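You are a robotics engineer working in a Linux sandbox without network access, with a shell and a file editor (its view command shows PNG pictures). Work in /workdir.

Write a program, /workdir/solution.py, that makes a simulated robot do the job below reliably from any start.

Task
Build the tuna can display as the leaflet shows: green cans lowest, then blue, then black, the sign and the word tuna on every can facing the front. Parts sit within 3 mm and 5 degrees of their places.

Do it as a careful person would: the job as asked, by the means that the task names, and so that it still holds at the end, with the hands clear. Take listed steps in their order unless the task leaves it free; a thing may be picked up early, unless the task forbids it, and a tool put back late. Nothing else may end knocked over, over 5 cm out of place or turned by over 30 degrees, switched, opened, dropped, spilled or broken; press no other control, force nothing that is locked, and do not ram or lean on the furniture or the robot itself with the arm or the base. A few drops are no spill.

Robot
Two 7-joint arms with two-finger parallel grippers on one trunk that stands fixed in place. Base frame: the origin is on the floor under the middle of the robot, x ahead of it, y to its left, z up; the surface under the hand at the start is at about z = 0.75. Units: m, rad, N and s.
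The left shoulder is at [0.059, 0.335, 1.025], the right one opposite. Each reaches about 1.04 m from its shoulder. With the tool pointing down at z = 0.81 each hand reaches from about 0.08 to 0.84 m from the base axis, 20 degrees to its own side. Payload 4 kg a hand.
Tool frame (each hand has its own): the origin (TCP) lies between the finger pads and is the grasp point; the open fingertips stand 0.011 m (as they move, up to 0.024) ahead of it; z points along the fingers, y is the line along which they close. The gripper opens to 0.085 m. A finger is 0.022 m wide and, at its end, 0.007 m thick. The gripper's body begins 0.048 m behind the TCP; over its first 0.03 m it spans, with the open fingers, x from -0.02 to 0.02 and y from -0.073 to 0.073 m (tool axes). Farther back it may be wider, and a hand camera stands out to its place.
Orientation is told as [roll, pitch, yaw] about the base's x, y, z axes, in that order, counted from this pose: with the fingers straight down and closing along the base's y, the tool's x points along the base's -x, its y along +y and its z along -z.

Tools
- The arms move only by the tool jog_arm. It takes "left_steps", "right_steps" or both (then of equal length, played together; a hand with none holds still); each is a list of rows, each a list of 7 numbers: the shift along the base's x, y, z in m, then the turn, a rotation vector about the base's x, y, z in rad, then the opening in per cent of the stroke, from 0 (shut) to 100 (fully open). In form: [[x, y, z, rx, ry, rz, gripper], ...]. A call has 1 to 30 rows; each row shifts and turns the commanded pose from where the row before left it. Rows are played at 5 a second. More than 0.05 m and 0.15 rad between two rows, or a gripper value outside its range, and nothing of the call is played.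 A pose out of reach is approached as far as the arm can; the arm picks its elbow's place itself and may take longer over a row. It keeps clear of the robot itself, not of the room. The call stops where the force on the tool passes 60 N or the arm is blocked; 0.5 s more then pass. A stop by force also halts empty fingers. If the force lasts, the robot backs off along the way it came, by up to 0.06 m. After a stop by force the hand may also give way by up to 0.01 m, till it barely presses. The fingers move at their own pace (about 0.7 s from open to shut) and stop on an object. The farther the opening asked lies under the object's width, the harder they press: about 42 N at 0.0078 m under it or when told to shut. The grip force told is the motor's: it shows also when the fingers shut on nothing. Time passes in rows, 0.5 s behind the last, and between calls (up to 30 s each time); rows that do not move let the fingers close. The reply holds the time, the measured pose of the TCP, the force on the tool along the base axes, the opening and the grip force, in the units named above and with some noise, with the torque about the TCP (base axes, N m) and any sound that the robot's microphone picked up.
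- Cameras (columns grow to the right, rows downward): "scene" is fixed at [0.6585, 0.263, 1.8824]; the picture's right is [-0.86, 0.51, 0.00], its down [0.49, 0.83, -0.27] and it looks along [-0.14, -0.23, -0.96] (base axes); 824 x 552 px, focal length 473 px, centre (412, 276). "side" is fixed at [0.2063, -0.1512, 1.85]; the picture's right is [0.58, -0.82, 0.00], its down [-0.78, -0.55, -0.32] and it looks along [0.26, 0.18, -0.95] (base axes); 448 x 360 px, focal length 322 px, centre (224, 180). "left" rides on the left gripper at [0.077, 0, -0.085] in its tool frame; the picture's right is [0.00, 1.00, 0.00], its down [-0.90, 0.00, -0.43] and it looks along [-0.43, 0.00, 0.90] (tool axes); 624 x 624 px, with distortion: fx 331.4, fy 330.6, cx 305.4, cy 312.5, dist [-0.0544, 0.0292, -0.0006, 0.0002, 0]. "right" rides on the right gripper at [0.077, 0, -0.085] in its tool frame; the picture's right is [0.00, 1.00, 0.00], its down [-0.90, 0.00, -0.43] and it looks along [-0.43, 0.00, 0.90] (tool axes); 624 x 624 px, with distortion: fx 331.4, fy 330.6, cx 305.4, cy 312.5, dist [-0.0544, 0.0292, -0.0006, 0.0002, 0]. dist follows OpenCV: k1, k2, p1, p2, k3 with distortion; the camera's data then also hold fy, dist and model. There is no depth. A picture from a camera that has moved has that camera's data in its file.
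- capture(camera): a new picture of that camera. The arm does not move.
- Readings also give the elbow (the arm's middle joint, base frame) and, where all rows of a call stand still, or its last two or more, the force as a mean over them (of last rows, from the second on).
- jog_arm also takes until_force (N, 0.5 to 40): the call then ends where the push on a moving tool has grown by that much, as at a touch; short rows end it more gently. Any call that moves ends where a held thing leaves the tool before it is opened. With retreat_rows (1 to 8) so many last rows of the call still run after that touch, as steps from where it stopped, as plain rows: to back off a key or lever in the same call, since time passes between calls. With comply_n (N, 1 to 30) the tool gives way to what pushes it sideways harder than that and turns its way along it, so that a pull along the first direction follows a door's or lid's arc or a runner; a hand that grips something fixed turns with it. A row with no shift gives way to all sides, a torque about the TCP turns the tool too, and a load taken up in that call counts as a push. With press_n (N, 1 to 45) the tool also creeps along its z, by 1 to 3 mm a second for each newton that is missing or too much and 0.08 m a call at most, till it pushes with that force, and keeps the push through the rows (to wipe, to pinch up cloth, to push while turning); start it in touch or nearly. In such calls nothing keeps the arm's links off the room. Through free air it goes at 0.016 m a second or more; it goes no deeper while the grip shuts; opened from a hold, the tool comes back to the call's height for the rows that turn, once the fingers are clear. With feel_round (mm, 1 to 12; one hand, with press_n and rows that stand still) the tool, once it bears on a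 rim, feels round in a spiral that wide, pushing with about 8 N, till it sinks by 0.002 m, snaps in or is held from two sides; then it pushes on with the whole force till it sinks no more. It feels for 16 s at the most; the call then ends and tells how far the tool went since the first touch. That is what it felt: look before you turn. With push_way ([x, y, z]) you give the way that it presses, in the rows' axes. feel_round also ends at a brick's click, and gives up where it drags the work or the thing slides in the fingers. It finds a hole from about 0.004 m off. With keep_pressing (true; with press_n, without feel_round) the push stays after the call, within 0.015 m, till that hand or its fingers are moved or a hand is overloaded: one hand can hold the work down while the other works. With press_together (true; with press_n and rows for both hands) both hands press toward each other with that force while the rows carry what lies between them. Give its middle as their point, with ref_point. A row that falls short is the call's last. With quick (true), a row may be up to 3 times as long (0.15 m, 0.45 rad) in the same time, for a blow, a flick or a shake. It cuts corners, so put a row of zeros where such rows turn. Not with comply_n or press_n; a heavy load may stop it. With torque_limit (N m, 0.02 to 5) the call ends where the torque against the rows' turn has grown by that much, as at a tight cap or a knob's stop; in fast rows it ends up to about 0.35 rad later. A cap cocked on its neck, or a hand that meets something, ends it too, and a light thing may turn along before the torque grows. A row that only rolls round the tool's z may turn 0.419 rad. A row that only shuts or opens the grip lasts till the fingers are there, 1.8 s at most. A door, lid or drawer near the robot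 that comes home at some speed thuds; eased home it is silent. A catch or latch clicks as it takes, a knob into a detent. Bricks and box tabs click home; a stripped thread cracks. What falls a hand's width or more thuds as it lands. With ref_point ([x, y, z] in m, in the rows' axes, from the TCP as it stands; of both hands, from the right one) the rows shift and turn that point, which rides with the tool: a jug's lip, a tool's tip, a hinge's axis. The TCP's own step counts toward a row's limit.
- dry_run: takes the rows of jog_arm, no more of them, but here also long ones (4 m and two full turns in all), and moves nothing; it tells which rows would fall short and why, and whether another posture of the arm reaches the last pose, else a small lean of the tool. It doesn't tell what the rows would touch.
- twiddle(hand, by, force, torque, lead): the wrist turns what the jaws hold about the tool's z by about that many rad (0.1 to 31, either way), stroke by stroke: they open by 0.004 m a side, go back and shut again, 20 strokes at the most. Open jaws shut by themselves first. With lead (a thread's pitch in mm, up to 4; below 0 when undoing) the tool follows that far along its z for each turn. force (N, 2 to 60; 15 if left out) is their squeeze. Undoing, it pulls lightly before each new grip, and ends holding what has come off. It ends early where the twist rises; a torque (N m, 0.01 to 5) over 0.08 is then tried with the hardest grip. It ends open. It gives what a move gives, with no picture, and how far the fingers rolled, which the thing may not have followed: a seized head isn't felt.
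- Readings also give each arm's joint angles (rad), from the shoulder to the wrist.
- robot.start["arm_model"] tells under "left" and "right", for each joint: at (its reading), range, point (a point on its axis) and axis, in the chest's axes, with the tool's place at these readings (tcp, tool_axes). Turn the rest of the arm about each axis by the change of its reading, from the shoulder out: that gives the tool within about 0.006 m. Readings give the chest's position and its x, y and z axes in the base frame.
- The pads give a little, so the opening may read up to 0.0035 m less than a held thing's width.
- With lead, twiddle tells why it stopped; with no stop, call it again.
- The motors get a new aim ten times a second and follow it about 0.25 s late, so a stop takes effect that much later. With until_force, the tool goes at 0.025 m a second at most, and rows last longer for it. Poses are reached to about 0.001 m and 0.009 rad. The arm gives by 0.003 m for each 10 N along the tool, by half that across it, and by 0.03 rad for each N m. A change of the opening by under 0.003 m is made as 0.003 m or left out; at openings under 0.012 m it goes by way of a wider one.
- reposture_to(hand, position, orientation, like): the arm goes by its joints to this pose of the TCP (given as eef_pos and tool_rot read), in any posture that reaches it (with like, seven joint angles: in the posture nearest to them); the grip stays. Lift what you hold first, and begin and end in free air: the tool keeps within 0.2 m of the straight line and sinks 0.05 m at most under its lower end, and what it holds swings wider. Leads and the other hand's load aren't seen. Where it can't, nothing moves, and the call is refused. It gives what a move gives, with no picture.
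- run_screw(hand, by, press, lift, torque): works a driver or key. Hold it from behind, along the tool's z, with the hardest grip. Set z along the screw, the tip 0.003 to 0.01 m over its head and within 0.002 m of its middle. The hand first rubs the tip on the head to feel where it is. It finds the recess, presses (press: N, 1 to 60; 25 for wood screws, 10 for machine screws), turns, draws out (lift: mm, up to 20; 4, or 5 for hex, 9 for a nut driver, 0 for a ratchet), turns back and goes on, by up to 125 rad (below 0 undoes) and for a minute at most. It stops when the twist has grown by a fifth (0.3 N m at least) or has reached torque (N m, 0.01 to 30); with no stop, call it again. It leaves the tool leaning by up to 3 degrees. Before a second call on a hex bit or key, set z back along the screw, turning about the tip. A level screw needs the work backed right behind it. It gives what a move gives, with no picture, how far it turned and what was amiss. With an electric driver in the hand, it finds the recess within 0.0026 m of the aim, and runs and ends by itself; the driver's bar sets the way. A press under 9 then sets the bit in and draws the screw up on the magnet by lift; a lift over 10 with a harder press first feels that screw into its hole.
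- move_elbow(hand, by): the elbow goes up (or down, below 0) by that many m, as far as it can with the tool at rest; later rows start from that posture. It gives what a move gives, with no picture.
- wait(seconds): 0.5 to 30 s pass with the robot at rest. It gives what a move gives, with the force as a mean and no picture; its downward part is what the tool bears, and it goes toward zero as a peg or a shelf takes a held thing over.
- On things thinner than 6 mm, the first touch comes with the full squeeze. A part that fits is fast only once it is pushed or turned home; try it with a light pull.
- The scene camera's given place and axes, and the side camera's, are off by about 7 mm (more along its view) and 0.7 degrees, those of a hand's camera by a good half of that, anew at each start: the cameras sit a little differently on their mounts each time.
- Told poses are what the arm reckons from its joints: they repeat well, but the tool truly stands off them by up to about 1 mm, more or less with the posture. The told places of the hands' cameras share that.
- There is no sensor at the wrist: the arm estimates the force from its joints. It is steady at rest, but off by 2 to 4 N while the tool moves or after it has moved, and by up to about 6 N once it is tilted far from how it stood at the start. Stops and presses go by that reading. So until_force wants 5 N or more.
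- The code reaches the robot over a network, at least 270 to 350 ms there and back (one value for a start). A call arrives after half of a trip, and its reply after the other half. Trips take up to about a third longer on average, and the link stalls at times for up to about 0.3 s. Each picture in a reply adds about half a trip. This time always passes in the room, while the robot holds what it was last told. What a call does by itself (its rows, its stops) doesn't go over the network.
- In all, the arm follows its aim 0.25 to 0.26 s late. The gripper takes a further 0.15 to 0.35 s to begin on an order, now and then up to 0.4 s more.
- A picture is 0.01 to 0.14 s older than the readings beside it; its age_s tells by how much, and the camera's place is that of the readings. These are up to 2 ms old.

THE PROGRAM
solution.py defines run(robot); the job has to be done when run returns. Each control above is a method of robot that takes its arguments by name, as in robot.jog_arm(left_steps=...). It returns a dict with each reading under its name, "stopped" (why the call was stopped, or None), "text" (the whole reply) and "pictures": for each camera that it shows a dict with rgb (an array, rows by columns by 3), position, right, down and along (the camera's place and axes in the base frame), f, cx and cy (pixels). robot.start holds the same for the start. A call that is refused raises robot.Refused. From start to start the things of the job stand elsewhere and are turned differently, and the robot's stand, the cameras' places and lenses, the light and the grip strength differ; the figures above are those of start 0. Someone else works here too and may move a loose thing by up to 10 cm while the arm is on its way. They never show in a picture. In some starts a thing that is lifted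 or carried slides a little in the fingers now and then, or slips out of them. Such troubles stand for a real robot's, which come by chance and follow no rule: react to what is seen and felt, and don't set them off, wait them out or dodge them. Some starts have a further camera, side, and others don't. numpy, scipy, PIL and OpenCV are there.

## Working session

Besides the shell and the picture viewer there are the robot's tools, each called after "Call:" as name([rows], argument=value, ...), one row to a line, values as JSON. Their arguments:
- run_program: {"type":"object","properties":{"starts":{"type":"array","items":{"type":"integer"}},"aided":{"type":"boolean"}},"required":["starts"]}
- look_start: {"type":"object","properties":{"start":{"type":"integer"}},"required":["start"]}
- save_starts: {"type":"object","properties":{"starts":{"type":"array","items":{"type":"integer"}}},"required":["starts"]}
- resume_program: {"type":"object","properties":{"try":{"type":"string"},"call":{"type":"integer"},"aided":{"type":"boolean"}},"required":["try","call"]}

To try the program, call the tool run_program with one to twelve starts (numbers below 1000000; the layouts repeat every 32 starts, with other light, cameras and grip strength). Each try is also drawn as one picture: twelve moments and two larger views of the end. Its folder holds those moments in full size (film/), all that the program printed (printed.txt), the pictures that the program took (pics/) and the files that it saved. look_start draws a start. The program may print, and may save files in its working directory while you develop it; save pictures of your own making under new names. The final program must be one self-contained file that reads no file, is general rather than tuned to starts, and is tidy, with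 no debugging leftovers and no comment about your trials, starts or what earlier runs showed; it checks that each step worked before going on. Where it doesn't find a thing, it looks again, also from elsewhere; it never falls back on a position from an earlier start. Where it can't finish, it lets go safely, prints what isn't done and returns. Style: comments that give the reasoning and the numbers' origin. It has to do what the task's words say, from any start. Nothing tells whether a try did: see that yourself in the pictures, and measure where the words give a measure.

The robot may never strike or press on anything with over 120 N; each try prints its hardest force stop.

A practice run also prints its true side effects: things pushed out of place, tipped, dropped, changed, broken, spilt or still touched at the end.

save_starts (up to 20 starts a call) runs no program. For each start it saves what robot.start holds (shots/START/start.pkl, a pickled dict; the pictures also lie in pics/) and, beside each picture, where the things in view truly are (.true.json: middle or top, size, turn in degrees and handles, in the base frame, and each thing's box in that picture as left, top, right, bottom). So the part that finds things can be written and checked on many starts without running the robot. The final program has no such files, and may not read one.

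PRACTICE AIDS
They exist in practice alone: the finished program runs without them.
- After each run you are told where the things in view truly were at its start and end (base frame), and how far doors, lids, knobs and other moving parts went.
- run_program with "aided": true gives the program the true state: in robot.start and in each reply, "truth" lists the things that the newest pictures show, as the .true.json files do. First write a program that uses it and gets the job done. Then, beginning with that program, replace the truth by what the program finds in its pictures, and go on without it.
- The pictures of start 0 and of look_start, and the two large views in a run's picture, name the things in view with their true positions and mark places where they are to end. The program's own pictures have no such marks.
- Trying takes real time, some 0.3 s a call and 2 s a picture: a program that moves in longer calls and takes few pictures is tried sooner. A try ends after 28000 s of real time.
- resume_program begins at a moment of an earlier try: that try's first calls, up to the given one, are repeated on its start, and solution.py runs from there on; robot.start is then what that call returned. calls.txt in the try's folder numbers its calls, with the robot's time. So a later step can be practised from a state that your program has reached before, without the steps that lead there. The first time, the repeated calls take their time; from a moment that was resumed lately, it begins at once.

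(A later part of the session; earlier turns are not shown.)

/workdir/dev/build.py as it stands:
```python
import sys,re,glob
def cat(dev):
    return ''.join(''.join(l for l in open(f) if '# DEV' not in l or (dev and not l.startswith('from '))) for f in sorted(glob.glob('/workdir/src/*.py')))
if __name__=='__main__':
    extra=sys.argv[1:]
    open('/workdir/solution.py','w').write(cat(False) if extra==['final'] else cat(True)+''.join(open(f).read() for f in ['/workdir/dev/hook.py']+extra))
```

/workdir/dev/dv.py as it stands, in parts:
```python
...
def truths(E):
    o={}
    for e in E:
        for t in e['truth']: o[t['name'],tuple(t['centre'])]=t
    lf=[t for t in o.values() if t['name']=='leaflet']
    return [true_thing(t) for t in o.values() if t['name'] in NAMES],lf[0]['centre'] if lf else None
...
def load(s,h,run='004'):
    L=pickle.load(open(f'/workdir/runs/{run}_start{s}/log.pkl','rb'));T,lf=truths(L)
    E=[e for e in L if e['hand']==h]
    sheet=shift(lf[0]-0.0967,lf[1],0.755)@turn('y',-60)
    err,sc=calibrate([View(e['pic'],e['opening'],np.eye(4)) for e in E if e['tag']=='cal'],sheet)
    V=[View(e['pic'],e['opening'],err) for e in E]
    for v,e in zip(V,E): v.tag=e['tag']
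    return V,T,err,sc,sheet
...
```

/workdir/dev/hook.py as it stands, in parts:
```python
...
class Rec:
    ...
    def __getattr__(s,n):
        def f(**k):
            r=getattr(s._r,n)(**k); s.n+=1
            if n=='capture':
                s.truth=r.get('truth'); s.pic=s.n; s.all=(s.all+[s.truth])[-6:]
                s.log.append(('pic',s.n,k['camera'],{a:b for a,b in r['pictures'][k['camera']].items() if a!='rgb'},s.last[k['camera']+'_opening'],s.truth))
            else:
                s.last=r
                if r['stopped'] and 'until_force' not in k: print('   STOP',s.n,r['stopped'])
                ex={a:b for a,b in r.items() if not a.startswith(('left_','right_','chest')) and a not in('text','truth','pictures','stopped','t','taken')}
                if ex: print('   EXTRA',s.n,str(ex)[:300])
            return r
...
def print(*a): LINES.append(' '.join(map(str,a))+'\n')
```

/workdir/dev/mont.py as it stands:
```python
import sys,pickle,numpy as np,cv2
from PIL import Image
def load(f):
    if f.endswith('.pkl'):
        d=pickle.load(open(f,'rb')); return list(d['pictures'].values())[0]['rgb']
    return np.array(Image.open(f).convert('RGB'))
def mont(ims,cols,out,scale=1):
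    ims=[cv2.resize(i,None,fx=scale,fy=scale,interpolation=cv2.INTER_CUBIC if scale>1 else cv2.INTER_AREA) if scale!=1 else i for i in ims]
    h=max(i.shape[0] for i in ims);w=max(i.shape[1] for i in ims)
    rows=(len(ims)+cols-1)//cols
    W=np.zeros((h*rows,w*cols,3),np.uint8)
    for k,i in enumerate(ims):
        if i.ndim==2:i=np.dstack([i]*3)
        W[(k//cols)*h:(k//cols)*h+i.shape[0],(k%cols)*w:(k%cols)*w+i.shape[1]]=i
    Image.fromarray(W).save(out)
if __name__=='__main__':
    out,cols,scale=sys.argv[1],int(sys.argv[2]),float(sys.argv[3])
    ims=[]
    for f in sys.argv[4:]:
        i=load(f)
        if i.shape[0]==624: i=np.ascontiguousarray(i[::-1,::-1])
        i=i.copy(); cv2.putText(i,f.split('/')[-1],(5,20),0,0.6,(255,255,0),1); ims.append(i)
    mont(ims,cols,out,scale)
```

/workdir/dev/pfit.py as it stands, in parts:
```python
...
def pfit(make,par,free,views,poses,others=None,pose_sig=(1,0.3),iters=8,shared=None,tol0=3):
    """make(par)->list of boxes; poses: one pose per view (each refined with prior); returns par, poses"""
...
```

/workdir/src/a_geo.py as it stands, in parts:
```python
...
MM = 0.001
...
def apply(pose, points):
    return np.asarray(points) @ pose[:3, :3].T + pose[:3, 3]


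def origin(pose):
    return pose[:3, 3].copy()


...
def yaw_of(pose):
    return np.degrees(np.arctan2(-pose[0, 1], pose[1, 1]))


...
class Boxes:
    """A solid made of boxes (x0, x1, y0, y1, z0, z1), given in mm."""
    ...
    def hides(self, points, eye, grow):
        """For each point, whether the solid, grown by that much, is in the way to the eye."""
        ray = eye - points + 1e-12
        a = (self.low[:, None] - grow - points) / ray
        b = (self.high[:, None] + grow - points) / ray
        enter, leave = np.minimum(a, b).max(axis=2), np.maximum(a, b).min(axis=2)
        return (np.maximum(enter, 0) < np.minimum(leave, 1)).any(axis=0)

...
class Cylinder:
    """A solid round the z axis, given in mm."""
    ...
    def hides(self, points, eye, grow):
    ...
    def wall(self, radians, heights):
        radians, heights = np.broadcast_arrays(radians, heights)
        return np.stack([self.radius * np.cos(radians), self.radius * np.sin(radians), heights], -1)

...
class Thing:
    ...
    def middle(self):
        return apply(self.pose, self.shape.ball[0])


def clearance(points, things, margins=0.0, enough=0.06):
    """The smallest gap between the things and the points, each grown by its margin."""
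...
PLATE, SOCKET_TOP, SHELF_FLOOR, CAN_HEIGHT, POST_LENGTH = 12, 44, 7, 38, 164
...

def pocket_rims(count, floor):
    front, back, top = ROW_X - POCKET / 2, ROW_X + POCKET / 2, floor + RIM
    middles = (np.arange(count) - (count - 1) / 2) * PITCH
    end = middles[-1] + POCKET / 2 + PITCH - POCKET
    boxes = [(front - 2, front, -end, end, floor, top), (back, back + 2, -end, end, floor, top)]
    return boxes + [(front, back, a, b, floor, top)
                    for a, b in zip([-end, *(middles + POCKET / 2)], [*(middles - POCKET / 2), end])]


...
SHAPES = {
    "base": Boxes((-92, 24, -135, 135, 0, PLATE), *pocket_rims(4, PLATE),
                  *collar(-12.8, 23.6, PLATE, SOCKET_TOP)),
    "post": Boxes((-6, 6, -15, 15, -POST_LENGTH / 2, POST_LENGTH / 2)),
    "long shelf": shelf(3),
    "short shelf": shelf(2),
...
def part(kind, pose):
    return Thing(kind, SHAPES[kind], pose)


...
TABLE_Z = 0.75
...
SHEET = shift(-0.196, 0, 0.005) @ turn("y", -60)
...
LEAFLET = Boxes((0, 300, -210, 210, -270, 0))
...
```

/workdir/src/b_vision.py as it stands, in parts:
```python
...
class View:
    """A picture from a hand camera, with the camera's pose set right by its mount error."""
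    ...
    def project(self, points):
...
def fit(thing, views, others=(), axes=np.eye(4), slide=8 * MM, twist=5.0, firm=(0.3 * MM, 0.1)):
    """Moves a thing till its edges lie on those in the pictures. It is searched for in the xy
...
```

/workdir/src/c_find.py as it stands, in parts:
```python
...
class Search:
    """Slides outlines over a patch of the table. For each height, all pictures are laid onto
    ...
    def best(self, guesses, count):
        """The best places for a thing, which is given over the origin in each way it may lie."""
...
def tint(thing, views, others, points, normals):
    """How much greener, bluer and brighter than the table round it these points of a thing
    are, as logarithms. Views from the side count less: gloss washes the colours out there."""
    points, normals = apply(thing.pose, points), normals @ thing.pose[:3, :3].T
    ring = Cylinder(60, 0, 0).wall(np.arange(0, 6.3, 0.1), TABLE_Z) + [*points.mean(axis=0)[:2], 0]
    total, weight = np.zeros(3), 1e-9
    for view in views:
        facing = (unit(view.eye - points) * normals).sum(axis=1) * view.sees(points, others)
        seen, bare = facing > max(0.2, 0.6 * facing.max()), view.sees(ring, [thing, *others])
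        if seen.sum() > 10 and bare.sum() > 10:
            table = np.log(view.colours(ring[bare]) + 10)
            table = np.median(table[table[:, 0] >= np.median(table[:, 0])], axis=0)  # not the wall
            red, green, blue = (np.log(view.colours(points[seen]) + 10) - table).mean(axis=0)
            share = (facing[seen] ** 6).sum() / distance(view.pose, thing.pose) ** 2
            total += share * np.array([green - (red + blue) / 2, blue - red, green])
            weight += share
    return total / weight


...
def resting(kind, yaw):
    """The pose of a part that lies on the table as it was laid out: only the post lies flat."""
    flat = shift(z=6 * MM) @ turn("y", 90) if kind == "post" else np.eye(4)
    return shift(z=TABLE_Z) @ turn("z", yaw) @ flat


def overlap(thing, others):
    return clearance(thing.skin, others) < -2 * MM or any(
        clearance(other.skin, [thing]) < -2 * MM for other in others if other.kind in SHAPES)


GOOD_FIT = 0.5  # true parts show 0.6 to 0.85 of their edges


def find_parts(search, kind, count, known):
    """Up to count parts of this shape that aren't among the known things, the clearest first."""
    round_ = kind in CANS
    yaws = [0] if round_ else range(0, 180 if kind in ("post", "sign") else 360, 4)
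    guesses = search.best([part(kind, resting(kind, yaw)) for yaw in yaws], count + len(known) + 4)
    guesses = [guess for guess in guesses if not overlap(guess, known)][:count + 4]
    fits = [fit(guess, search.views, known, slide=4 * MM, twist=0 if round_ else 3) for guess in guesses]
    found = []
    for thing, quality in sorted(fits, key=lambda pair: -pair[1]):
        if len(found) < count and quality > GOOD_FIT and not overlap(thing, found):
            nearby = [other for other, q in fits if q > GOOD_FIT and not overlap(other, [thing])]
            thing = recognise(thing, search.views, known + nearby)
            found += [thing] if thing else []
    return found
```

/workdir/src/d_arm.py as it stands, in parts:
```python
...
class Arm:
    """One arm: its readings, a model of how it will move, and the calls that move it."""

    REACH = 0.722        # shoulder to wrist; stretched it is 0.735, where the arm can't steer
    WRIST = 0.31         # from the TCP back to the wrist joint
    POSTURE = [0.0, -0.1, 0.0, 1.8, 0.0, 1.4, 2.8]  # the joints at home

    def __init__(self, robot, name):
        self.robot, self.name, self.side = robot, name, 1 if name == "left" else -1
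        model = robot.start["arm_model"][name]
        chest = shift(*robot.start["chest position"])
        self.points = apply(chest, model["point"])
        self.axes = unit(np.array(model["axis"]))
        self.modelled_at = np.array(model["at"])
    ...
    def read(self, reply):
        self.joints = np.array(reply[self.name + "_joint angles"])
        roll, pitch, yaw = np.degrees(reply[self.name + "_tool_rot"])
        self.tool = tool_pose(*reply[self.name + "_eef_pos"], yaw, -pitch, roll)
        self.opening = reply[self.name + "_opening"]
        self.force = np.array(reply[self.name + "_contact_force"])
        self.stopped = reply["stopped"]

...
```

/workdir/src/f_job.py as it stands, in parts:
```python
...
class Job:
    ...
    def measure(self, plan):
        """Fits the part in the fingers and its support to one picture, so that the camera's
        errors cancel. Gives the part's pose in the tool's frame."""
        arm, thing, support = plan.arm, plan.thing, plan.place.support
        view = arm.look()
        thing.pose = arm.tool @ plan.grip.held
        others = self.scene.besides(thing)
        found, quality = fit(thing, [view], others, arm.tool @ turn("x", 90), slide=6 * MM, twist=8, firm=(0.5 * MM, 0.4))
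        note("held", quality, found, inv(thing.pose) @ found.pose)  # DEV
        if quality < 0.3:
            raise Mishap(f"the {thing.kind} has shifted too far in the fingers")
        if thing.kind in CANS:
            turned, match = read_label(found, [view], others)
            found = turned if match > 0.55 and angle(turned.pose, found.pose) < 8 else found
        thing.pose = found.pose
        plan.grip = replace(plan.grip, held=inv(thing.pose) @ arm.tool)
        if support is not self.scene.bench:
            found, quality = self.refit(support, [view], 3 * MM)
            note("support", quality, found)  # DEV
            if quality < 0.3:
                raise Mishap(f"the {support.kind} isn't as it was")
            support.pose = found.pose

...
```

Call:
run_program(starts=[0], aided=true)

```text
start 0: the program ran to its end; ended at 75 s after 43 calls; force stops 0; side effects: none; picture: runs/006_start0/film.png
truly, at the start (base frame, m): display base middle [0.558, 0.018, 0.772], turned -96.0 degrees; display post middle [0.718, -0.433, 0.756], turned -101.0 degrees; small sweet corn can middle [0.508, 0.219, 0.769], turned -64.0 degrees; small sweet corn can middle [0.533, 0.336, 0.769], turned -112.0 degrees; small sweet corn can middle [0.61, 0.234, 0.769], turned -121.0 degrees; small sweet corn can middle [0.637, 0.336, 0.769], turned -93.0 degrees; long shelf middle [0.748, 0.364, 0.755], turned -89.0 degrees; small spring water can middle [0.524, -0.197, 0.769], turned 173.0 degrees; small spring water can middle [0.501, -0.27, 0.769], turned 3.0 degrees; small spring water can middle [0.519, -0.391, 0.769], turned -41.0 degrees; short shelf middle [0.729, -0.31, 0.755], turned -90.0 degrees; small hot pepper can middle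 [0.615, -0.208, 0.769], turned -54.0 degrees; small hot pepper can middle [0.607, -0.328, 0.769], turned -100.0 degrees; display sign middle [0.82, -0.295, 0.775], turned -85.0 degrees; leaflet middle [0.766, 0.01, 0.883], turned -90.0 degrees
truly, at the end (base frame, m): display base middle [0.558, 0.018, 0.772], turned -96.0 degrees; display post middle [0.718, -0.433, 0.756], turned -101.0 degrees; small sweet corn can middle [0.508, 0.219, 0.769], turned -64.0 degrees; small sweet corn can middle [0.533, 0.336, 0.769], turned -112.0 degrees; small sweet corn can middle [0.61, 0.234, 0.769], turned -121.0 degrees; small sweet corn can middle [0.637, 0.336, 0.769], turned -93.0 degrees; long shelf middle [0.748, 0.364, 0.755], turned -89.0 degrees; small spring water can middle [0.524, -0.197, 0.769], turned 173.0 degrees; small spring water can middle [0.501, -0.27, 0.769], turned 3.0 degrees; small spring water can middle [0.519, -0.391, 0.769], turned -41.0 degrees; short shelf middle [0.729, -0.31, 0.755], turned -90.0 degrees; small hot pepper can middle [0.615, -0.208, 0.769], turned -54.0 degrees; small hot pepper can middle [0.607, -0.328, 0.769], turned -100.0 degrees; display sign middle [0.82, -0.295, 0.775], turned -85.0 degrees; leaflet middle [0.766, 0.01, 0.883], turned -90.0 degrees
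25 {"left joints allow a turn about the tool's z of": [0.175, -5.76]}
   EXTRA 26 {"right joints allow a turn about the tool's z of": [6.283, -1.047]}
   EXTRA 29 {"right joints allow a turn about the tool's z of": [5.934, -1.571]}
   EXTRA 32 {"right joints allow a turn about the tool's z of": [5.236, -1.745]}
   EXTRA 35 {"right joints allow a turn about the tool's z of": [4.538, -2.618]}
   EXTRA 38 {"right joints allow a turn about the tool's z of": [3.84, -3.84]}
   EXTRA 41 {"right joints allow a turn about the tool's z of": [6.283, -1.222]}
Not done: the display's base isn't to be seen
 calls 43 t 74.4
```

```bash
cd /workdir && sed -i "s/startswith(('left_','right_','chest'))/startswith(('left','right','chest'))/" dev/hook.py; grep -v EXTRA runs/006_start0/notes.txt; ls runs/006_start0/pics | grep png | tr '\n' ' '; head -c 600 runs/006_start0/calls.txt
cat >> dev/dv.py <<'E'
from PIL import Image
import glob
class Run:
    def __init__(s,name):
        s.dir=glob.glob(f'/workdir/runs/{name}*')[0] if not os.path.isdir(f'/workdir/runs/{name}') else f'/workdir/runs/{name}';s.log=pickle.load(open(s.dir+'/log.pkl','rb'))
        s.pics={e[1]:e for e in s.log if e[0]=='pic'};s.states=[e for e in s.log if e[0]=='state']
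        s.err={h:s.states[-1][6][i][0] for i,h in enumerate(('left','right'))}
    def view(s,n):
        _,_,h,p,op,tr=s.pics[n];p=dict(p,rgb=np.array(Image.open(f'{s.dir}/pics/{n:03d}_{h}.png').convert('RGB')))
        v=View(p,op,s.err[h]);v.T=truths([{'truth':tr}])[0] if tr else [];v.truth=tr;v.name=h;return v
    def state(s,n,k=0):
        e=[e for e in s.states if e[1]>=n][k]
        class O:pass
        o=O();o.tag=e[2];o.bench=e[3];o.built=[part(*t) for t in e[4]];o.loose=[part(*t) for t in e[5]];o.tool={h:e[6][i][1] for i,h in enumerate(('left','right'))};o.joints={h:e[6][i][2] for i,h in enumerate(('left','right'))};o.found=[part(*t) for t in e[7] if t[0] in SHAPES];o.leaflet=Thing('leaflet',LEAFLET,o.bench@SHEET);return o
    def show(s,ns,cols=4,scale=0.7,out='m.png'):
        ims=[]
        for n in ns:
            im=np.ascontiguousarray((255*(s.view(n).rgb/255)**0.75).astype(np.uint8)[::-1,::-1]);cv2.putText(im,str(n),(5,25),0,0.8,(255,255,0),2);ims.append(im)
        mont(ims,cols,out,scale)
E
cd dev; cat > t.py <<'E'
from dv import *
r=Run('006');V=[r.view(n) for n in list(r.pics)[2:]];x,y,_=origin(r.state(40).bench)
S=Search(V,(x-.43,x-.15),(y-.3,y+.3),2*MM)
G=S.best([part('base',resting('base',a)) for a in range(0,360,4)],5);print(S.last)
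for g in G:
    f,q=fit(g,V,slide=4*MM,twist=3);print(origin(f.pose),yaw_of(f.pose),q,tint(f,V,[],f.shape.skin*.8,np.array([0,0,1])))
E
python3 t.py
```

```text
6/6 t9 bench 0.47 bench@[660.0 -10.0 737.4] -0.0d
24/24 t40 calibrated 6 0.11
43/43 t74 calibrated 6 0.09
43/43 t74 base
Not done: the display's base isn't to be seen
000_left.png 000_right.png 000_scene.png 000_side.png 005_left.png 007_right.png 011_left.png 015_left.png 018_left.png 022_left.png 026_left.png 030_left.png 036_right.png 039_right.png 043_right.png 047_right.png 050_right.png 054_right.png 1 2.3 s reposture_to
2 6.2 s reposture_to
3 7.5 s wait
4 7.9 s capture
5 9.4 s wait
6 9.7 s capture
7 14.0 s jog_arm
8 15.4 s wait
9 15.8 s capture
10 18.0 s jog_arm
11 19.3 s wait
12 19.7 s capture
13 22.2 s jog_arm
14 23.5 s wait
15 23.8 s capture
16 27.2 s jog_arm
17 28.5 s wait
18 28.9 s capture
19 31.9 s jog_arm
20 33.2 s wait
21 33.7 s capture
22 38.7 s jog_arm
23 40.0 s wait
24 40.3 s capture
25 44.7 s jog_arm
26 48.7 s jog_arm
27 50.1 s wait
28 50.4 s capture
29 52.5 s jog_arm
30 53.9 s wait
31 54.3 s capture
32 57.5 s jog_arm
33 58.9 s wait
34 59.2 s capture
35 61.9 s jog_arm
36 63.2 Traceback (most recent call last):
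  File "/workdir/dev/t.py", line 2, in <module>
    r=Run('006');V=[r.view(n) for n in list(r.pics)[2:]];x,y,_=origin(r.state(40).bench)
                    ~~~~~~^^^
  File "/workdir/dev/dv.py", line 57, in view
    _,_,h,p,op,tr=s.pics[n];p=dict(p,rgb=np.array(Image.open(f'{s.dir}/pics/{n:03d}_{h}.png').convert('RGB')))
                                                  ~~~~~~~~~~^^^^^^^^^^^^^^^^^^^^^^^^^^^^^^^^^
    fp = builtins.open(filename, "rb")
FileNotFoundError: [Errno 2] No such file or directory: '/workdir/runs/006_start0/pics/009_left.png'
```

```bash
cd /workdir/dev && python3 - <<'E'
s=open('dv.py').read()
s=s.replace("f'{s.dir}/pics/{n:03d}_{h}.png'","s.files[n]").replace("        s.err={","        s.files=dict(zip(s.pics,sorted((f for f in glob.glob(s.dir+'/pics/*.png') if '/000_' not in f),key=lambda f:int(f.split('/')[-1].split('_')[0]))))\n        s.err={")
open('dv.py','w').write(s)
E
python3 t.py
```

```text
[np.float32(0.5894554), np.float32(0.35763815), np.float32(0.33244494), np.float32(0.3280188), np.float32(0.31473207)]
[0.59 0.01 0.75] -5.6131435189021435 0.78480667 [0. 0. 0.]
[0.49 0.02 0.75] 174.4005048894797 0.5383098 [0. 0. 0.]
[ 0.59 -0.05  0.75] -5.604976599147008 0.5279489 [0. 0. 0.]
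[0.6  0.07 0.75] -5.594540916699485 0.5282591 [0. 0. 0.]
[0.52 0.01 0.75] 174.3514188545452 0.31031168 [0. 0. 0.]
```

```bash
cd /workdir && python3 - <<'E'
s=open('src/c_find.py').read()
s=s.replace("    ring = Cylinder(60, 0, 0).wall(np.arange(0, 6.3, 0.1), TABLE_Z) + [*points.mean(axis=0)[:2], 0]\n","    ring = Cylinder(thing.shape.ball[1] / MM + 25, 0, 0).wall(np.arange(0, 6.3, 0.1), TABLE_Z)\n    ring[:, :2] += thing.middle[:2]\n")
open('src/c_find.py','w').write(s)
E
sed -i 's/POSTURE = \[0.0, -0.1, /POSTURE = [0.0, 0.0, /' src/d_arm.py; python3 dev/build.py; cat dev/fake.out
```

```text
1 pos:1(2) gre:1(3) gre:1(1) gre:1(2) gre:1(1) lon:1(1) blu:1(2) blu:1(2) blu:1(2) sho:1(0) bla:1(2) bla:1(2) sig:1(0)
2 pos:1(1) gre:1(3) gre:1(1) gre:1(2) gre:1(2) lon:1(0) blu:1(2) blu:1(2) blu:1(2) sho:1(0) bla:1(2) bla:1(2) sig:1(0)
3 pos:1(1) gre:1(1) gre:1(1) gre:1(2) gre:1(2) lon:1(0) blu:1(2) blu:1(2) blu:1(2) sho:1(0) bla:1(2) bla:1(2) sig:1(1)
4 pos:1(0) gre:1(3) gre:1(1) gre:1(3) gre:1(2) lon:2(1) blu:1(2) blu:1(2) blu:1(2) sho:1(0) bla:1(2) bla:1(2) sig:1(0)
5 pos:1(3) gre:1(3) gre:1(1) gre:1(4) gre:1(2) lon:1(0) blu:1(4) blu:1(2) blu:1(2) sho:1(0) bla:1(2) bla:1(2) sig:1(0)
6 pos:1(1) gre:1(3) gre:1(1) gre:1(4) gre:1(2) lon:1(1) blu:1(2) blu:1(2) blu:1(2) sho:2(1) bla:1(2) bla:1(2) sig:1(1)
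7 pos:1(1) gre:1(4) gre:1(2) gre:1(3) gre:1(2) lon:1(0) blu:1(2) blu:1(2) blu:1(2) sho:1(0) bla:1(2) bla:1(2) sig:1(0)
8 pos:1(1) gre:1(2) gre:1(1) gre:1(3) gre:1(2) lon:1(1) blu:1(2) blu:1(2) blu:1(2) sho:1(0) bla:1(2) bla:1(2) sig:1(1)
```

Call:
run_program(starts=[0], aided=true)

```text
start 0: the program ran to its end; ended at 122 s after 69 calls; force stops 0; side effects: none; picture: runs/007_start0/film.png
truly, at the start (base frame, m): display base middle [0.558, 0.018, 0.772], turned -96.0 degrees; display post middle [0.718, -0.433, 0.756], turned -101.0 degrees; small sweet corn can middle [0.508, 0.219, 0.769], turned -64.0 degrees; small sweet corn can middle [0.533, 0.336, 0.769], turned -112.0 degrees; small sweet corn can middle [0.61, 0.234, 0.769], turned -121.0 degrees; small sweet corn can middle [0.637, 0.336, 0.769], turned -93.0 degrees; long shelf middle [0.748, 0.364, 0.755], turned -89.0 degrees; small spring water can middle [0.524, -0.197, 0.769], turned 173.0 degrees; small spring water can middle [0.501, -0.27, 0.769], turned 3.0 degrees; small spring water can middle [0.519, -0.391, 0.769], turned -41.0 degrees; short shelf middle [0.729, -0.31, 0.755], turned -90.0 degrees; small hot pepper can middle [0.615, -0.208, 0.769], turned -54.0 degrees; small hot pepper can middle [0.607, -0.328, 0.769], turned -100.0 degrees; display sign middle [0.82, -0.295, 0.775], turned -85.0 degrees; leaflet middle [0.766, 0.01, 0.883], turned -90.0 degrees
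truly, at the end (base frame, m): display base middle [0.558, 0.018, 0.772], turned -96.0 degrees; display post middle [0.718, -0.433, 0.756], turned -101.0 degrees; small sweet corn can middle [0.508, 0.219, 0.769], turned -64.0 degrees; small sweet corn can middle [0.533, 0.336, 0.769], turned -112.0 degrees; small sweet corn can middle [0.61, 0.234, 0.769], turned -121.0 degrees; small sweet corn can middle [0.637, 0.336, 0.769], turned -93.0 degrees; long shelf middle [0.748, 0.364, 0.755], turned -89.0 degrees; small spring water can middle [0.524, -0.197, 0.769], turned 173.0 degrees; small spring water can middle [0.501, -0.27, 0.769], turned 3.0 degrees; small spring water can middle [0.519, -0.391, 0.769], turned -41.0 degrees; short shelf middle [0.729, -0.31, 0.755], turned -90.0 degrees; small hot pepper can middle [0.615, -0.208, 0.769], turned -54.0 degrees; small hot pepper can middle [0.607, -0.328, 0.769], turned -100.0 degrees; display sign middle [0.82, -0.295, 0.775], turned -85.0 degrees; leaflet middle [0.766, 0.01, 0.883], turned -90.0 degrees
Not done: no way to bring a post
 calls 69 t 121.3
```

```bash
cd /workdir && cat runs/007_start0/notes.txt; cd dev; cat > t.py <<'E'
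from dv import *
r=Run('007');print(list(r.pics));r.show(list(r.pics)[-8:])
E
python3 t.py
```

```text
6/6 t9 bench 0.48 bench@[660.0 -10.4 737.4] -0.0d
24/24 t38 calibrated 6 0.13
43/43 t73 calibrated 6 0.08
43/43 t73 base base err[-0.5 -0.8 -0.0] 0.4d
56/56 t98 survey long shelf err[-0.9 -0.8 0.1] 0.3d
69/69 t121 survey short shelf err[-1.1 -0.3 0.1] 0.4d
69/69 t121 bench 0.81 bench@[657.9 -1.0 737.4] 0.0d
Not done: no way to bring a post
[4, 6, 9, 12, 15, 18, 21, 24, 28, 31, 34, 37, 40, 43, 47, 50, 53, 56, 60, 63, 66, 69]
```

View /workdir/dev/m.png

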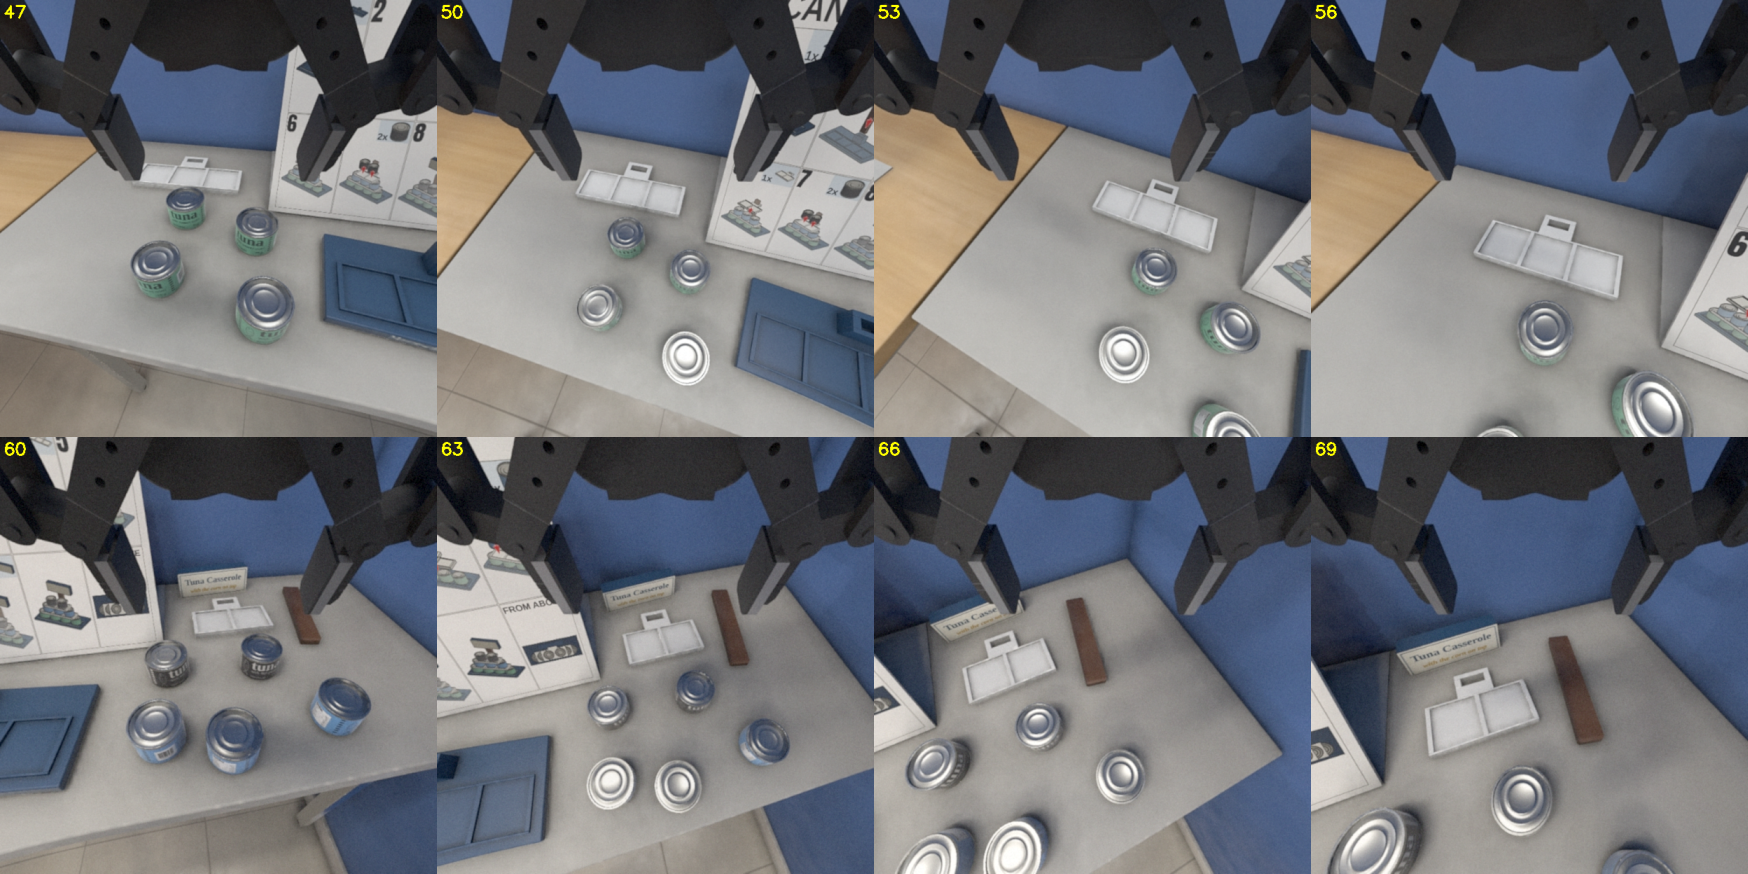

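```bash
cd /workdir && python3 - <<'E'
s=open('src/c_find.py').read()
a=s.index("def overlap");b=s.index("GOOD_FIT")
s=s[:a]+'''def overlap(thing, others):
    """Whether the thing reaches more than 2 mm into one of the others."""
    skin = thing.shape.skin
    return clearance(apply(thing.pose, skin - 2 * MM * np.sign(skin - thing.shape.ball[0])), others) < 0


'''+s[b:]
open('src/c_find.py','w').write(s)
E
python3 dev/build.py; cd dev; cat > t.py <<'E'
from dv import *
r=Run('007');V=[r.view(n) for n in list(r.pics)[-4:]];st=r.state(69);x,y,_=origin(st.bench)
S=Search(V,(x-.44,x+.02),(y-.62,y+.1),2*MM,[st.leaflet]);K=[st.leaflet]+st.built
for k,n in (('green can',9),('post',1),('long shelf',1),('short shelf',1),('sign',1)):
    t0=time.time();F=find_parts(S,k,n,K);K+=F;print(k,[(f.kind,f.middle,round(yaw_of(f.pose)-90)) for f in F],time.time()-t0)
E
python3 t.py
```

```text
green can [('blue can', array([ 0.5 , -0.27,  0.77]), 3), ('blue can', array([ 0.52, -0.2 ,  0.77]), -187), ('blue can', array([ 0.52, -0.39,  0.77]), -43), ('black can', array([ 0.61, -0.33,  0.77]), -101), ('black can', array([ 0.62, -0.21,  0.77]), -55)] 1.5799715518951416
post [('post', array([ 0.71, -0.43,  0.76]), 79)] 0.676734447479248
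long shelf [] 0.9138798713684082
short shelf [('short shelf', array([ 0.73, -0.31,  0.76]), -90)] 1.1640675067901611
sign [('sign', array([ 0.82, -0.29,  0.78]), -265)] 0.7199070453643799
```

```bash
cd /workdir/dev; cat >> t.py <<'E'
t=K[-1];inner=.8*t.shape.skin+.2*t.shape.skin.mean(0)
for v in V: print([tint(t,[v],K[:-1],inner*[0,1,1]+[sg*.012,0,0],np.array([sg,0,0])) for sg in(-1,1)],tint(t,[v],K[:-1],inner*[1,1,0]+[0,0,.05],np.array([0,0,1])))
E
python3 t.py | tail -4
```

```text
[array([0., 0., 0.]), array([ 0.02, -0.06,  0.06])] [-0.01  0.7  -0.78]
[array([0., 0., 0.]), array([ 0.03, -0.05,  0.04])] [ 0.02  0.74 -0.84]
[array([0., 0., 0.]), array([ 0.02, -0.07,  0.06])] [-0.01  0.67 -0.84]
[array([0., 0., 0.]), array([ 0.03, -0.07,  0.09])] [ 0.01  0.74 -0.84]
```

```bash
cd /workdir && python3 - <<'E'
s=open('src/c_find.py').read()
s=s.replace("if q > GOOD_FIT and not overlap(other, [thing])]","if round_ and q > GOOD_FIT and not overlap(other, [thing])]")
open('src/c_find.py','w').write(s)
E
python3 dev/build.py; cd dev; python3 t.py | grep ^sign
```

```text
sign [('sign', array([ 0.82, -0.29,  0.78]), -85)] 0.6957433223724365
```

Call:
run_program(starts=[0], aided=true)

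```text
start 0: the program ran to its end; ended at 154 s after 83 calls; force stops 0; side effects: display post is still touched; picture: runs/008_start0/film.png
truly, at the start (base frame, m): display base middle [0.558, 0.018, 0.772], turned -96.0 degrees; display post middle [0.718, -0.433, 0.756], turned -101.0 degrees; small sweet corn can middle [0.508, 0.219, 0.769], turned -64.0 degrees; small sweet corn can middle [0.533, 0.336, 0.769], turned -112.0 degrees; small sweet corn can middle [0.61, 0.234, 0.769], turned -121.0 degrees; small sweet corn can middle [0.637, 0.336, 0.769], turned -93.0 degrees; long shelf middle [0.748, 0.364, 0.755], turned -89.0 degrees; small spring water can middle [0.524, -0.197, 0.769], turned 173.0 degrees; small spring water can middle [0.501, -0.27, 0.769], turned 3.0 degrees; small spring water can middle [0.519, -0.391, 0.769], turned -41.0 degrees; short shelf middle [0.729, -0.31, 0.755], turned -90.0 degrees; small hot pepper can middle [0.615, -0.208, 0.769], turned -54.0 degrees; small hot pepper can middle [0.607, -0.328, 0.769], turned -100.0 degrees; display sign middle [0.82, -0.295, 0.775], turned -85.0 degrees; leaflet middle [0.766, 0.01, 0.883], turned -90.0 degrees
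truly, at the end (base frame, m): display base middle [0.558, 0.018, 0.772], turned -96.0 degrees; display post middle [0.591, 0.014, 0.894], turned 85.0 degrees; small sweet corn can middle [0.508, 0.219, 0.769], turned -64.0 degrees; small sweet corn can middle [0.533, 0.336, 0.769], turned -112.0 degrees; small sweet corn can middle [0.61, 0.234, 0.769], turned -121.0 degrees; small sweet corn can middle [0.637, 0.336, 0.769], turned -93.0 degrees; long shelf middle [0.748, 0.364, 0.755], turned -89.0 degrees; small spring water can middle [0.524, -0.197, 0.769], turned 173.0 degrees; small spring water can middle [0.501, -0.27, 0.769], turned 3.0 degrees; small spring water can middle [0.519, -0.391, 0.769], turned -41.0 degrees; short shelf middle [0.729, -0.31, 0.755], turned -90.0 degrees; small hot pepper can middle [0.615, -0.208, 0.769], turned -54.0 degrees; small hot pepper can middle [0.607, -0.328, 0.769], turned -100.0 degrees; display sign middle [0.82, -0.295, 0.775], turned -85.0 degrees; leaflet middle [0.766, 0.01, 0.883], turned -90.0 degrees
the post has shifted too far in the fingers
Not done: dev
 calls 83 t 153.7
```

```bash
cd /workdir && cat runs/008_start0/notes.txt | head -90
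```

```text
6/6 t9 bench 0.50 bench@[660.4 -8.4 737.4] -0.0d
24/24 t38 calibrated 6 0.10
43/43 t73 calibrated 6 0.10
43/43 t73 base base err[-0.2 -0.8 -0.0] 0.4d
56/56 t97 survey green can err[-1.3 -1.2 -0.0] -1.0d green can err[-0.1 -1.3 -0.1] -1.0d green can err[-0.2 -1.7 -0.1] -1.0d green can err[-0.8 0.4 0.0] 2.0d long shelf err[-0.7 -0.8 0.4] 0.3d
69/69 t120 survey blue can err[-0.3 0.6 0.1] 1.0d blue can err[-0.4 -0.4 -0.2] -1.0d black can err[0.7 -0.3 -0.0] 0.0d blue can err[-1.0 -0.4 -0.0] 1.0d black can err[0.3 -0.4 -0.1] -1.0d post err[-3.0 0.3 -0.1] 0.4d short shelf err[-1.0 -0.2 0.2] 0.3d sign err[-0.1 0.5 0.1] -0.5d
69/69 t120 bench 0.90 bench@[658.5 -0.9 737.4] 0.0d
69/69 t120 PLAN post right True
72/72 t133 pick 0.04 0.83 post err[-2.0 -0.6 -0.1] 0.3d
75/75 t137 pick 0.00 0.84 post err[-1.8 -0.6 -0.2] 0.4d
78/78 t142 pick None 0.89 post err[-1.7 -0.6 -0.2] 0.4d
79/78 t144 gripped 30.00 [-0.1 0.7 -0.7]
83/83 t154 held 0.25 post err[7.2 -0.5 34.0] -0.5d tilt1 [10.6 0.0 -0.6][-0.0 -10.2 -0.0]
the post has shifted too far in the fingers
Not done: dev
```

```bash
cd /workdir/dev; cat > t.py <<'E'
from dv import *
r=Run('008');v=r.view(83);print([t for t in v.truth if 'post' in t['name']]);r.show([72,75,78,83],2,1.2)
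E
python3 t.py
```

```text
[{'name': 'display post', 'centre': [0.591, 0.014, 0.894], 'size': [0.03, 0.012, 0.164], 'yaw': 85.0, 'tilt': 1, 'foot_top_z': [0.812, 0.976]}]
```

View /workdir/dev/m.png

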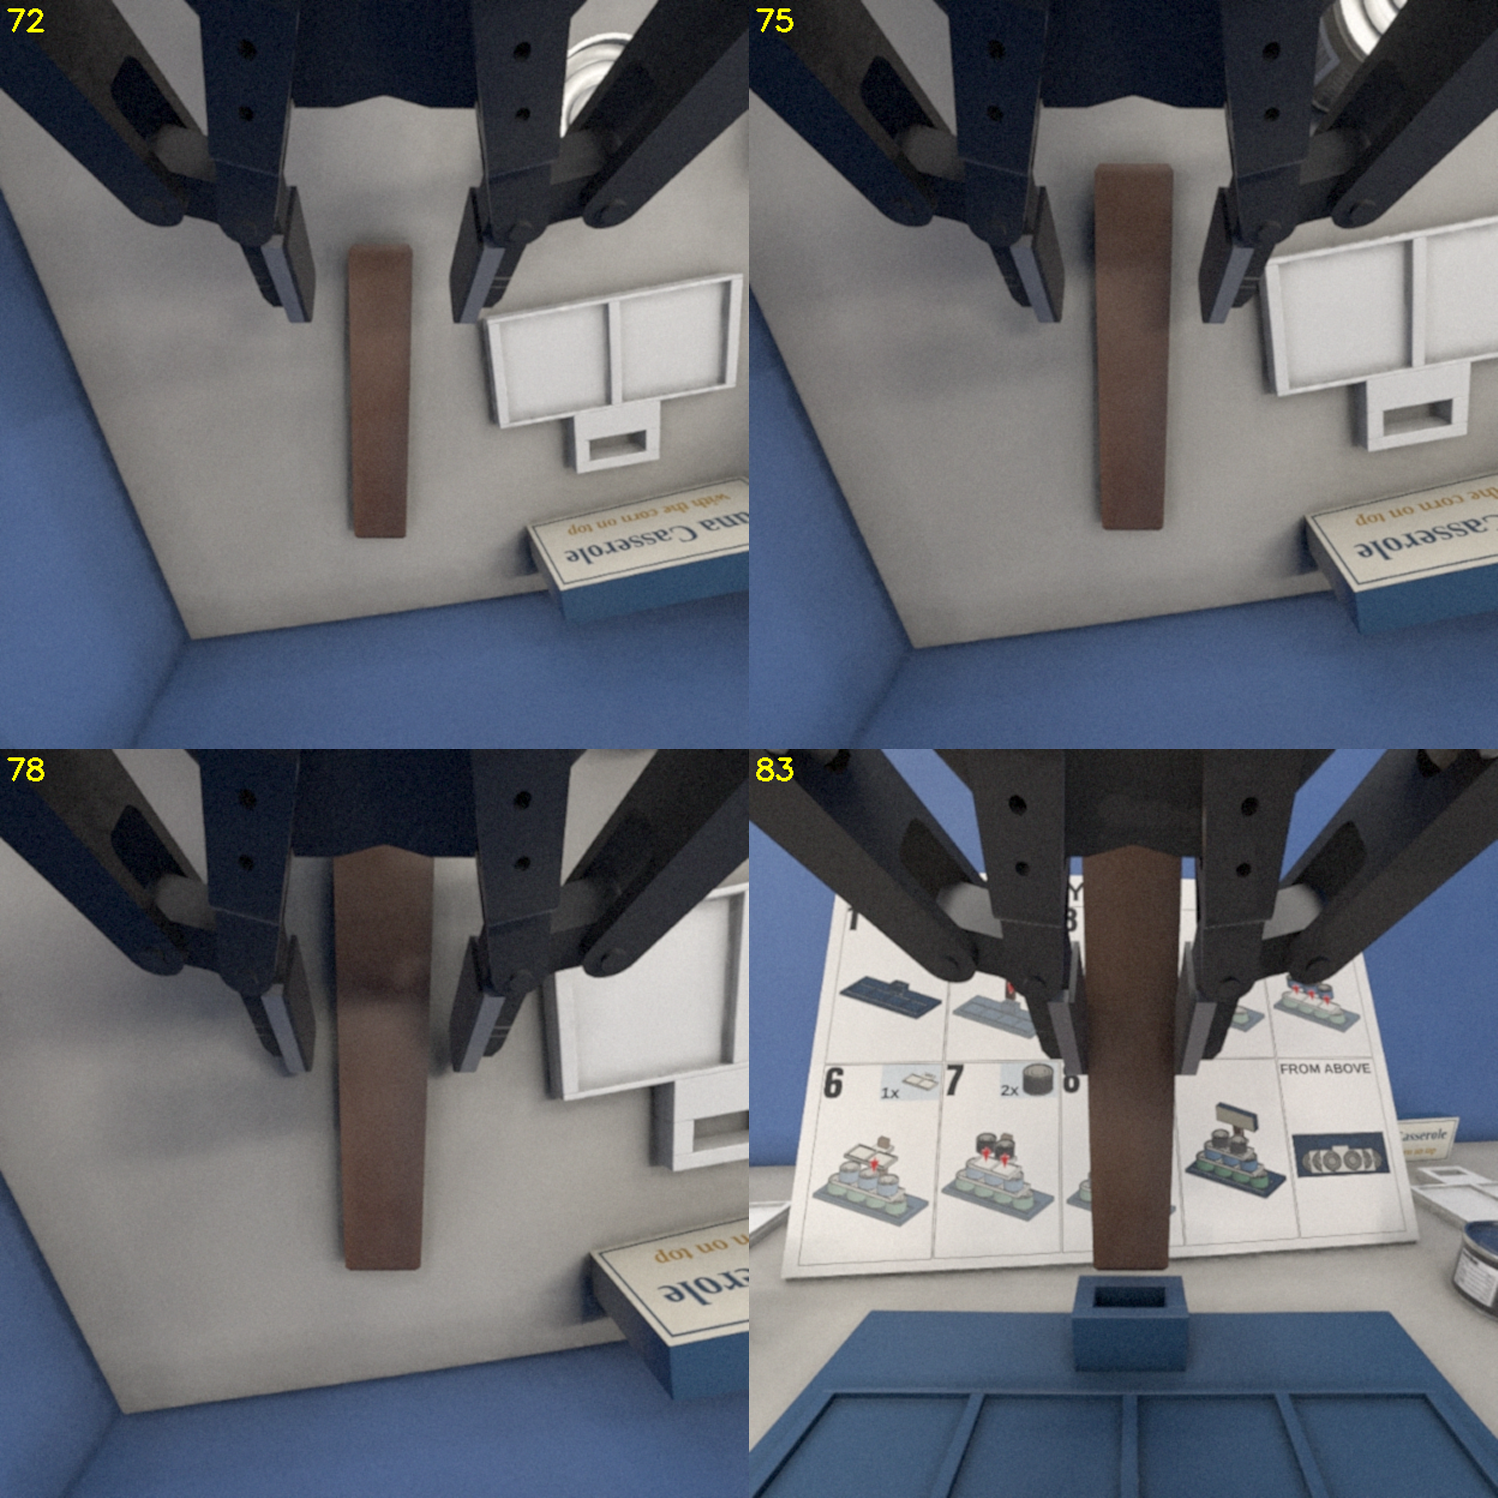

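```bash
cd /workdir; sed -i 's/thing.pose = arm.tool @ plan.grip.held/thing.pose = arm.tool @ inv(plan.grip.held)/' src/f_job.py; cd dev; cat > t.py <<'E'
from pfit import *
r=Run('008');V=[r.view(n) for n in (60,63,66,69,72,75,78)];P=[t for t in V[-1].T if t.kind=='post'][0]
mk=lambda p:[(-p['X'],p['X'],-p['Y'],p['Y'],-p['c'],p['c']),(-p['x'],p['x'],-p['y'],p['y'],-p['L'],p['L'])]
par=dict(X=6,Y=15,c=79,x=4,y=13,L=82);P.shape=Boxes(*mk(par));P,q=fit(P,V)
par,poses=pfit(mk,par,list(par),V,[P.pose]*7,None,pose_sig=(0.3,0.1),tol0=1.5,shared=[1e9,1e4,1e4,1e4,1e8,1e8]);print(origin(poses[-1])*1000)
ims=[]
for n,z in ((75,-1),(75,1),(69,1),(69,-1),(83,0),(78,1)):
    v=r.view(n);c=v.project(apply(P.pose,[0,0,z*.08]) if z else np.array([.591,.014,.812])).astype(int)
    ims.append(cv2.resize((255*(v.rgb[c[1]-30:c[1]+30,c[0]-50:c[0]+50]/255)**.6).astype(np.uint8)[::-1,::-1].copy(),None,fx=6,fy=6,interpolation=cv2.INTER_CUBIC))
mont(ims,3,'m.png')
E
python3 t.py
```

```text
X=5.80(0.21) Y=15.00(0.05) c=79.22(0.19) x=3.90(0.28) y=13.03(0.47) L=82.21(0.17) [0.69 0.77 0.83 0.69 0.77 0.81 0.81]
[ 717.73 -433.88  755.55]
```

View /workdir/dev/m.png

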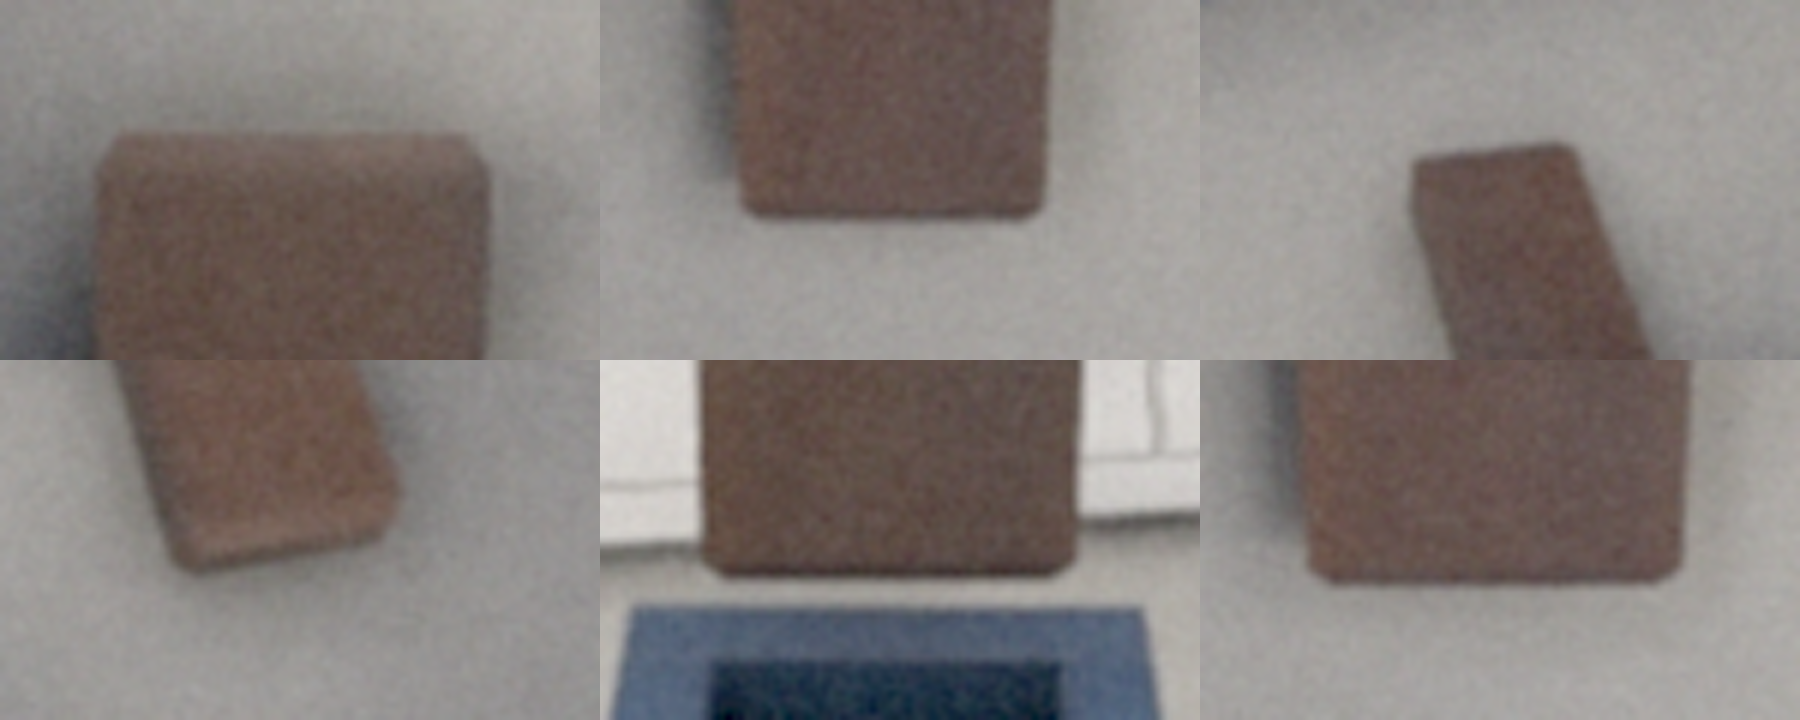

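```bash
cd /workdir && python3 - <<'E'
s=open('src/a_geo.py').read()
s=s.replace('''def pocket_rims(''','''class Post(Boxes):
    def edges(self, eye):
        """It is so dark that only its outline shows: the edges with nothing of it behind them."""
        points, ways = super().edges(eye)
        outline = ~self.hides(points, 2 * points - eye, -0.05 * MM)
        return points[outline], ways[outline]


def pocket_rims(''').replace('''Boxes((-6, 6, -15, 15, -POST_LENGTH / 2, POST_LENGTH / 2)),''','''Post((-6, 6, -15, 15, -79, 79), (-4, 4, -13, 13, -82, 82), spacing=2),  # chamfered ends''')
open('src/a_geo.py','w').write(s)
E
python3 dev/build.py
```

```text
(no output)
```

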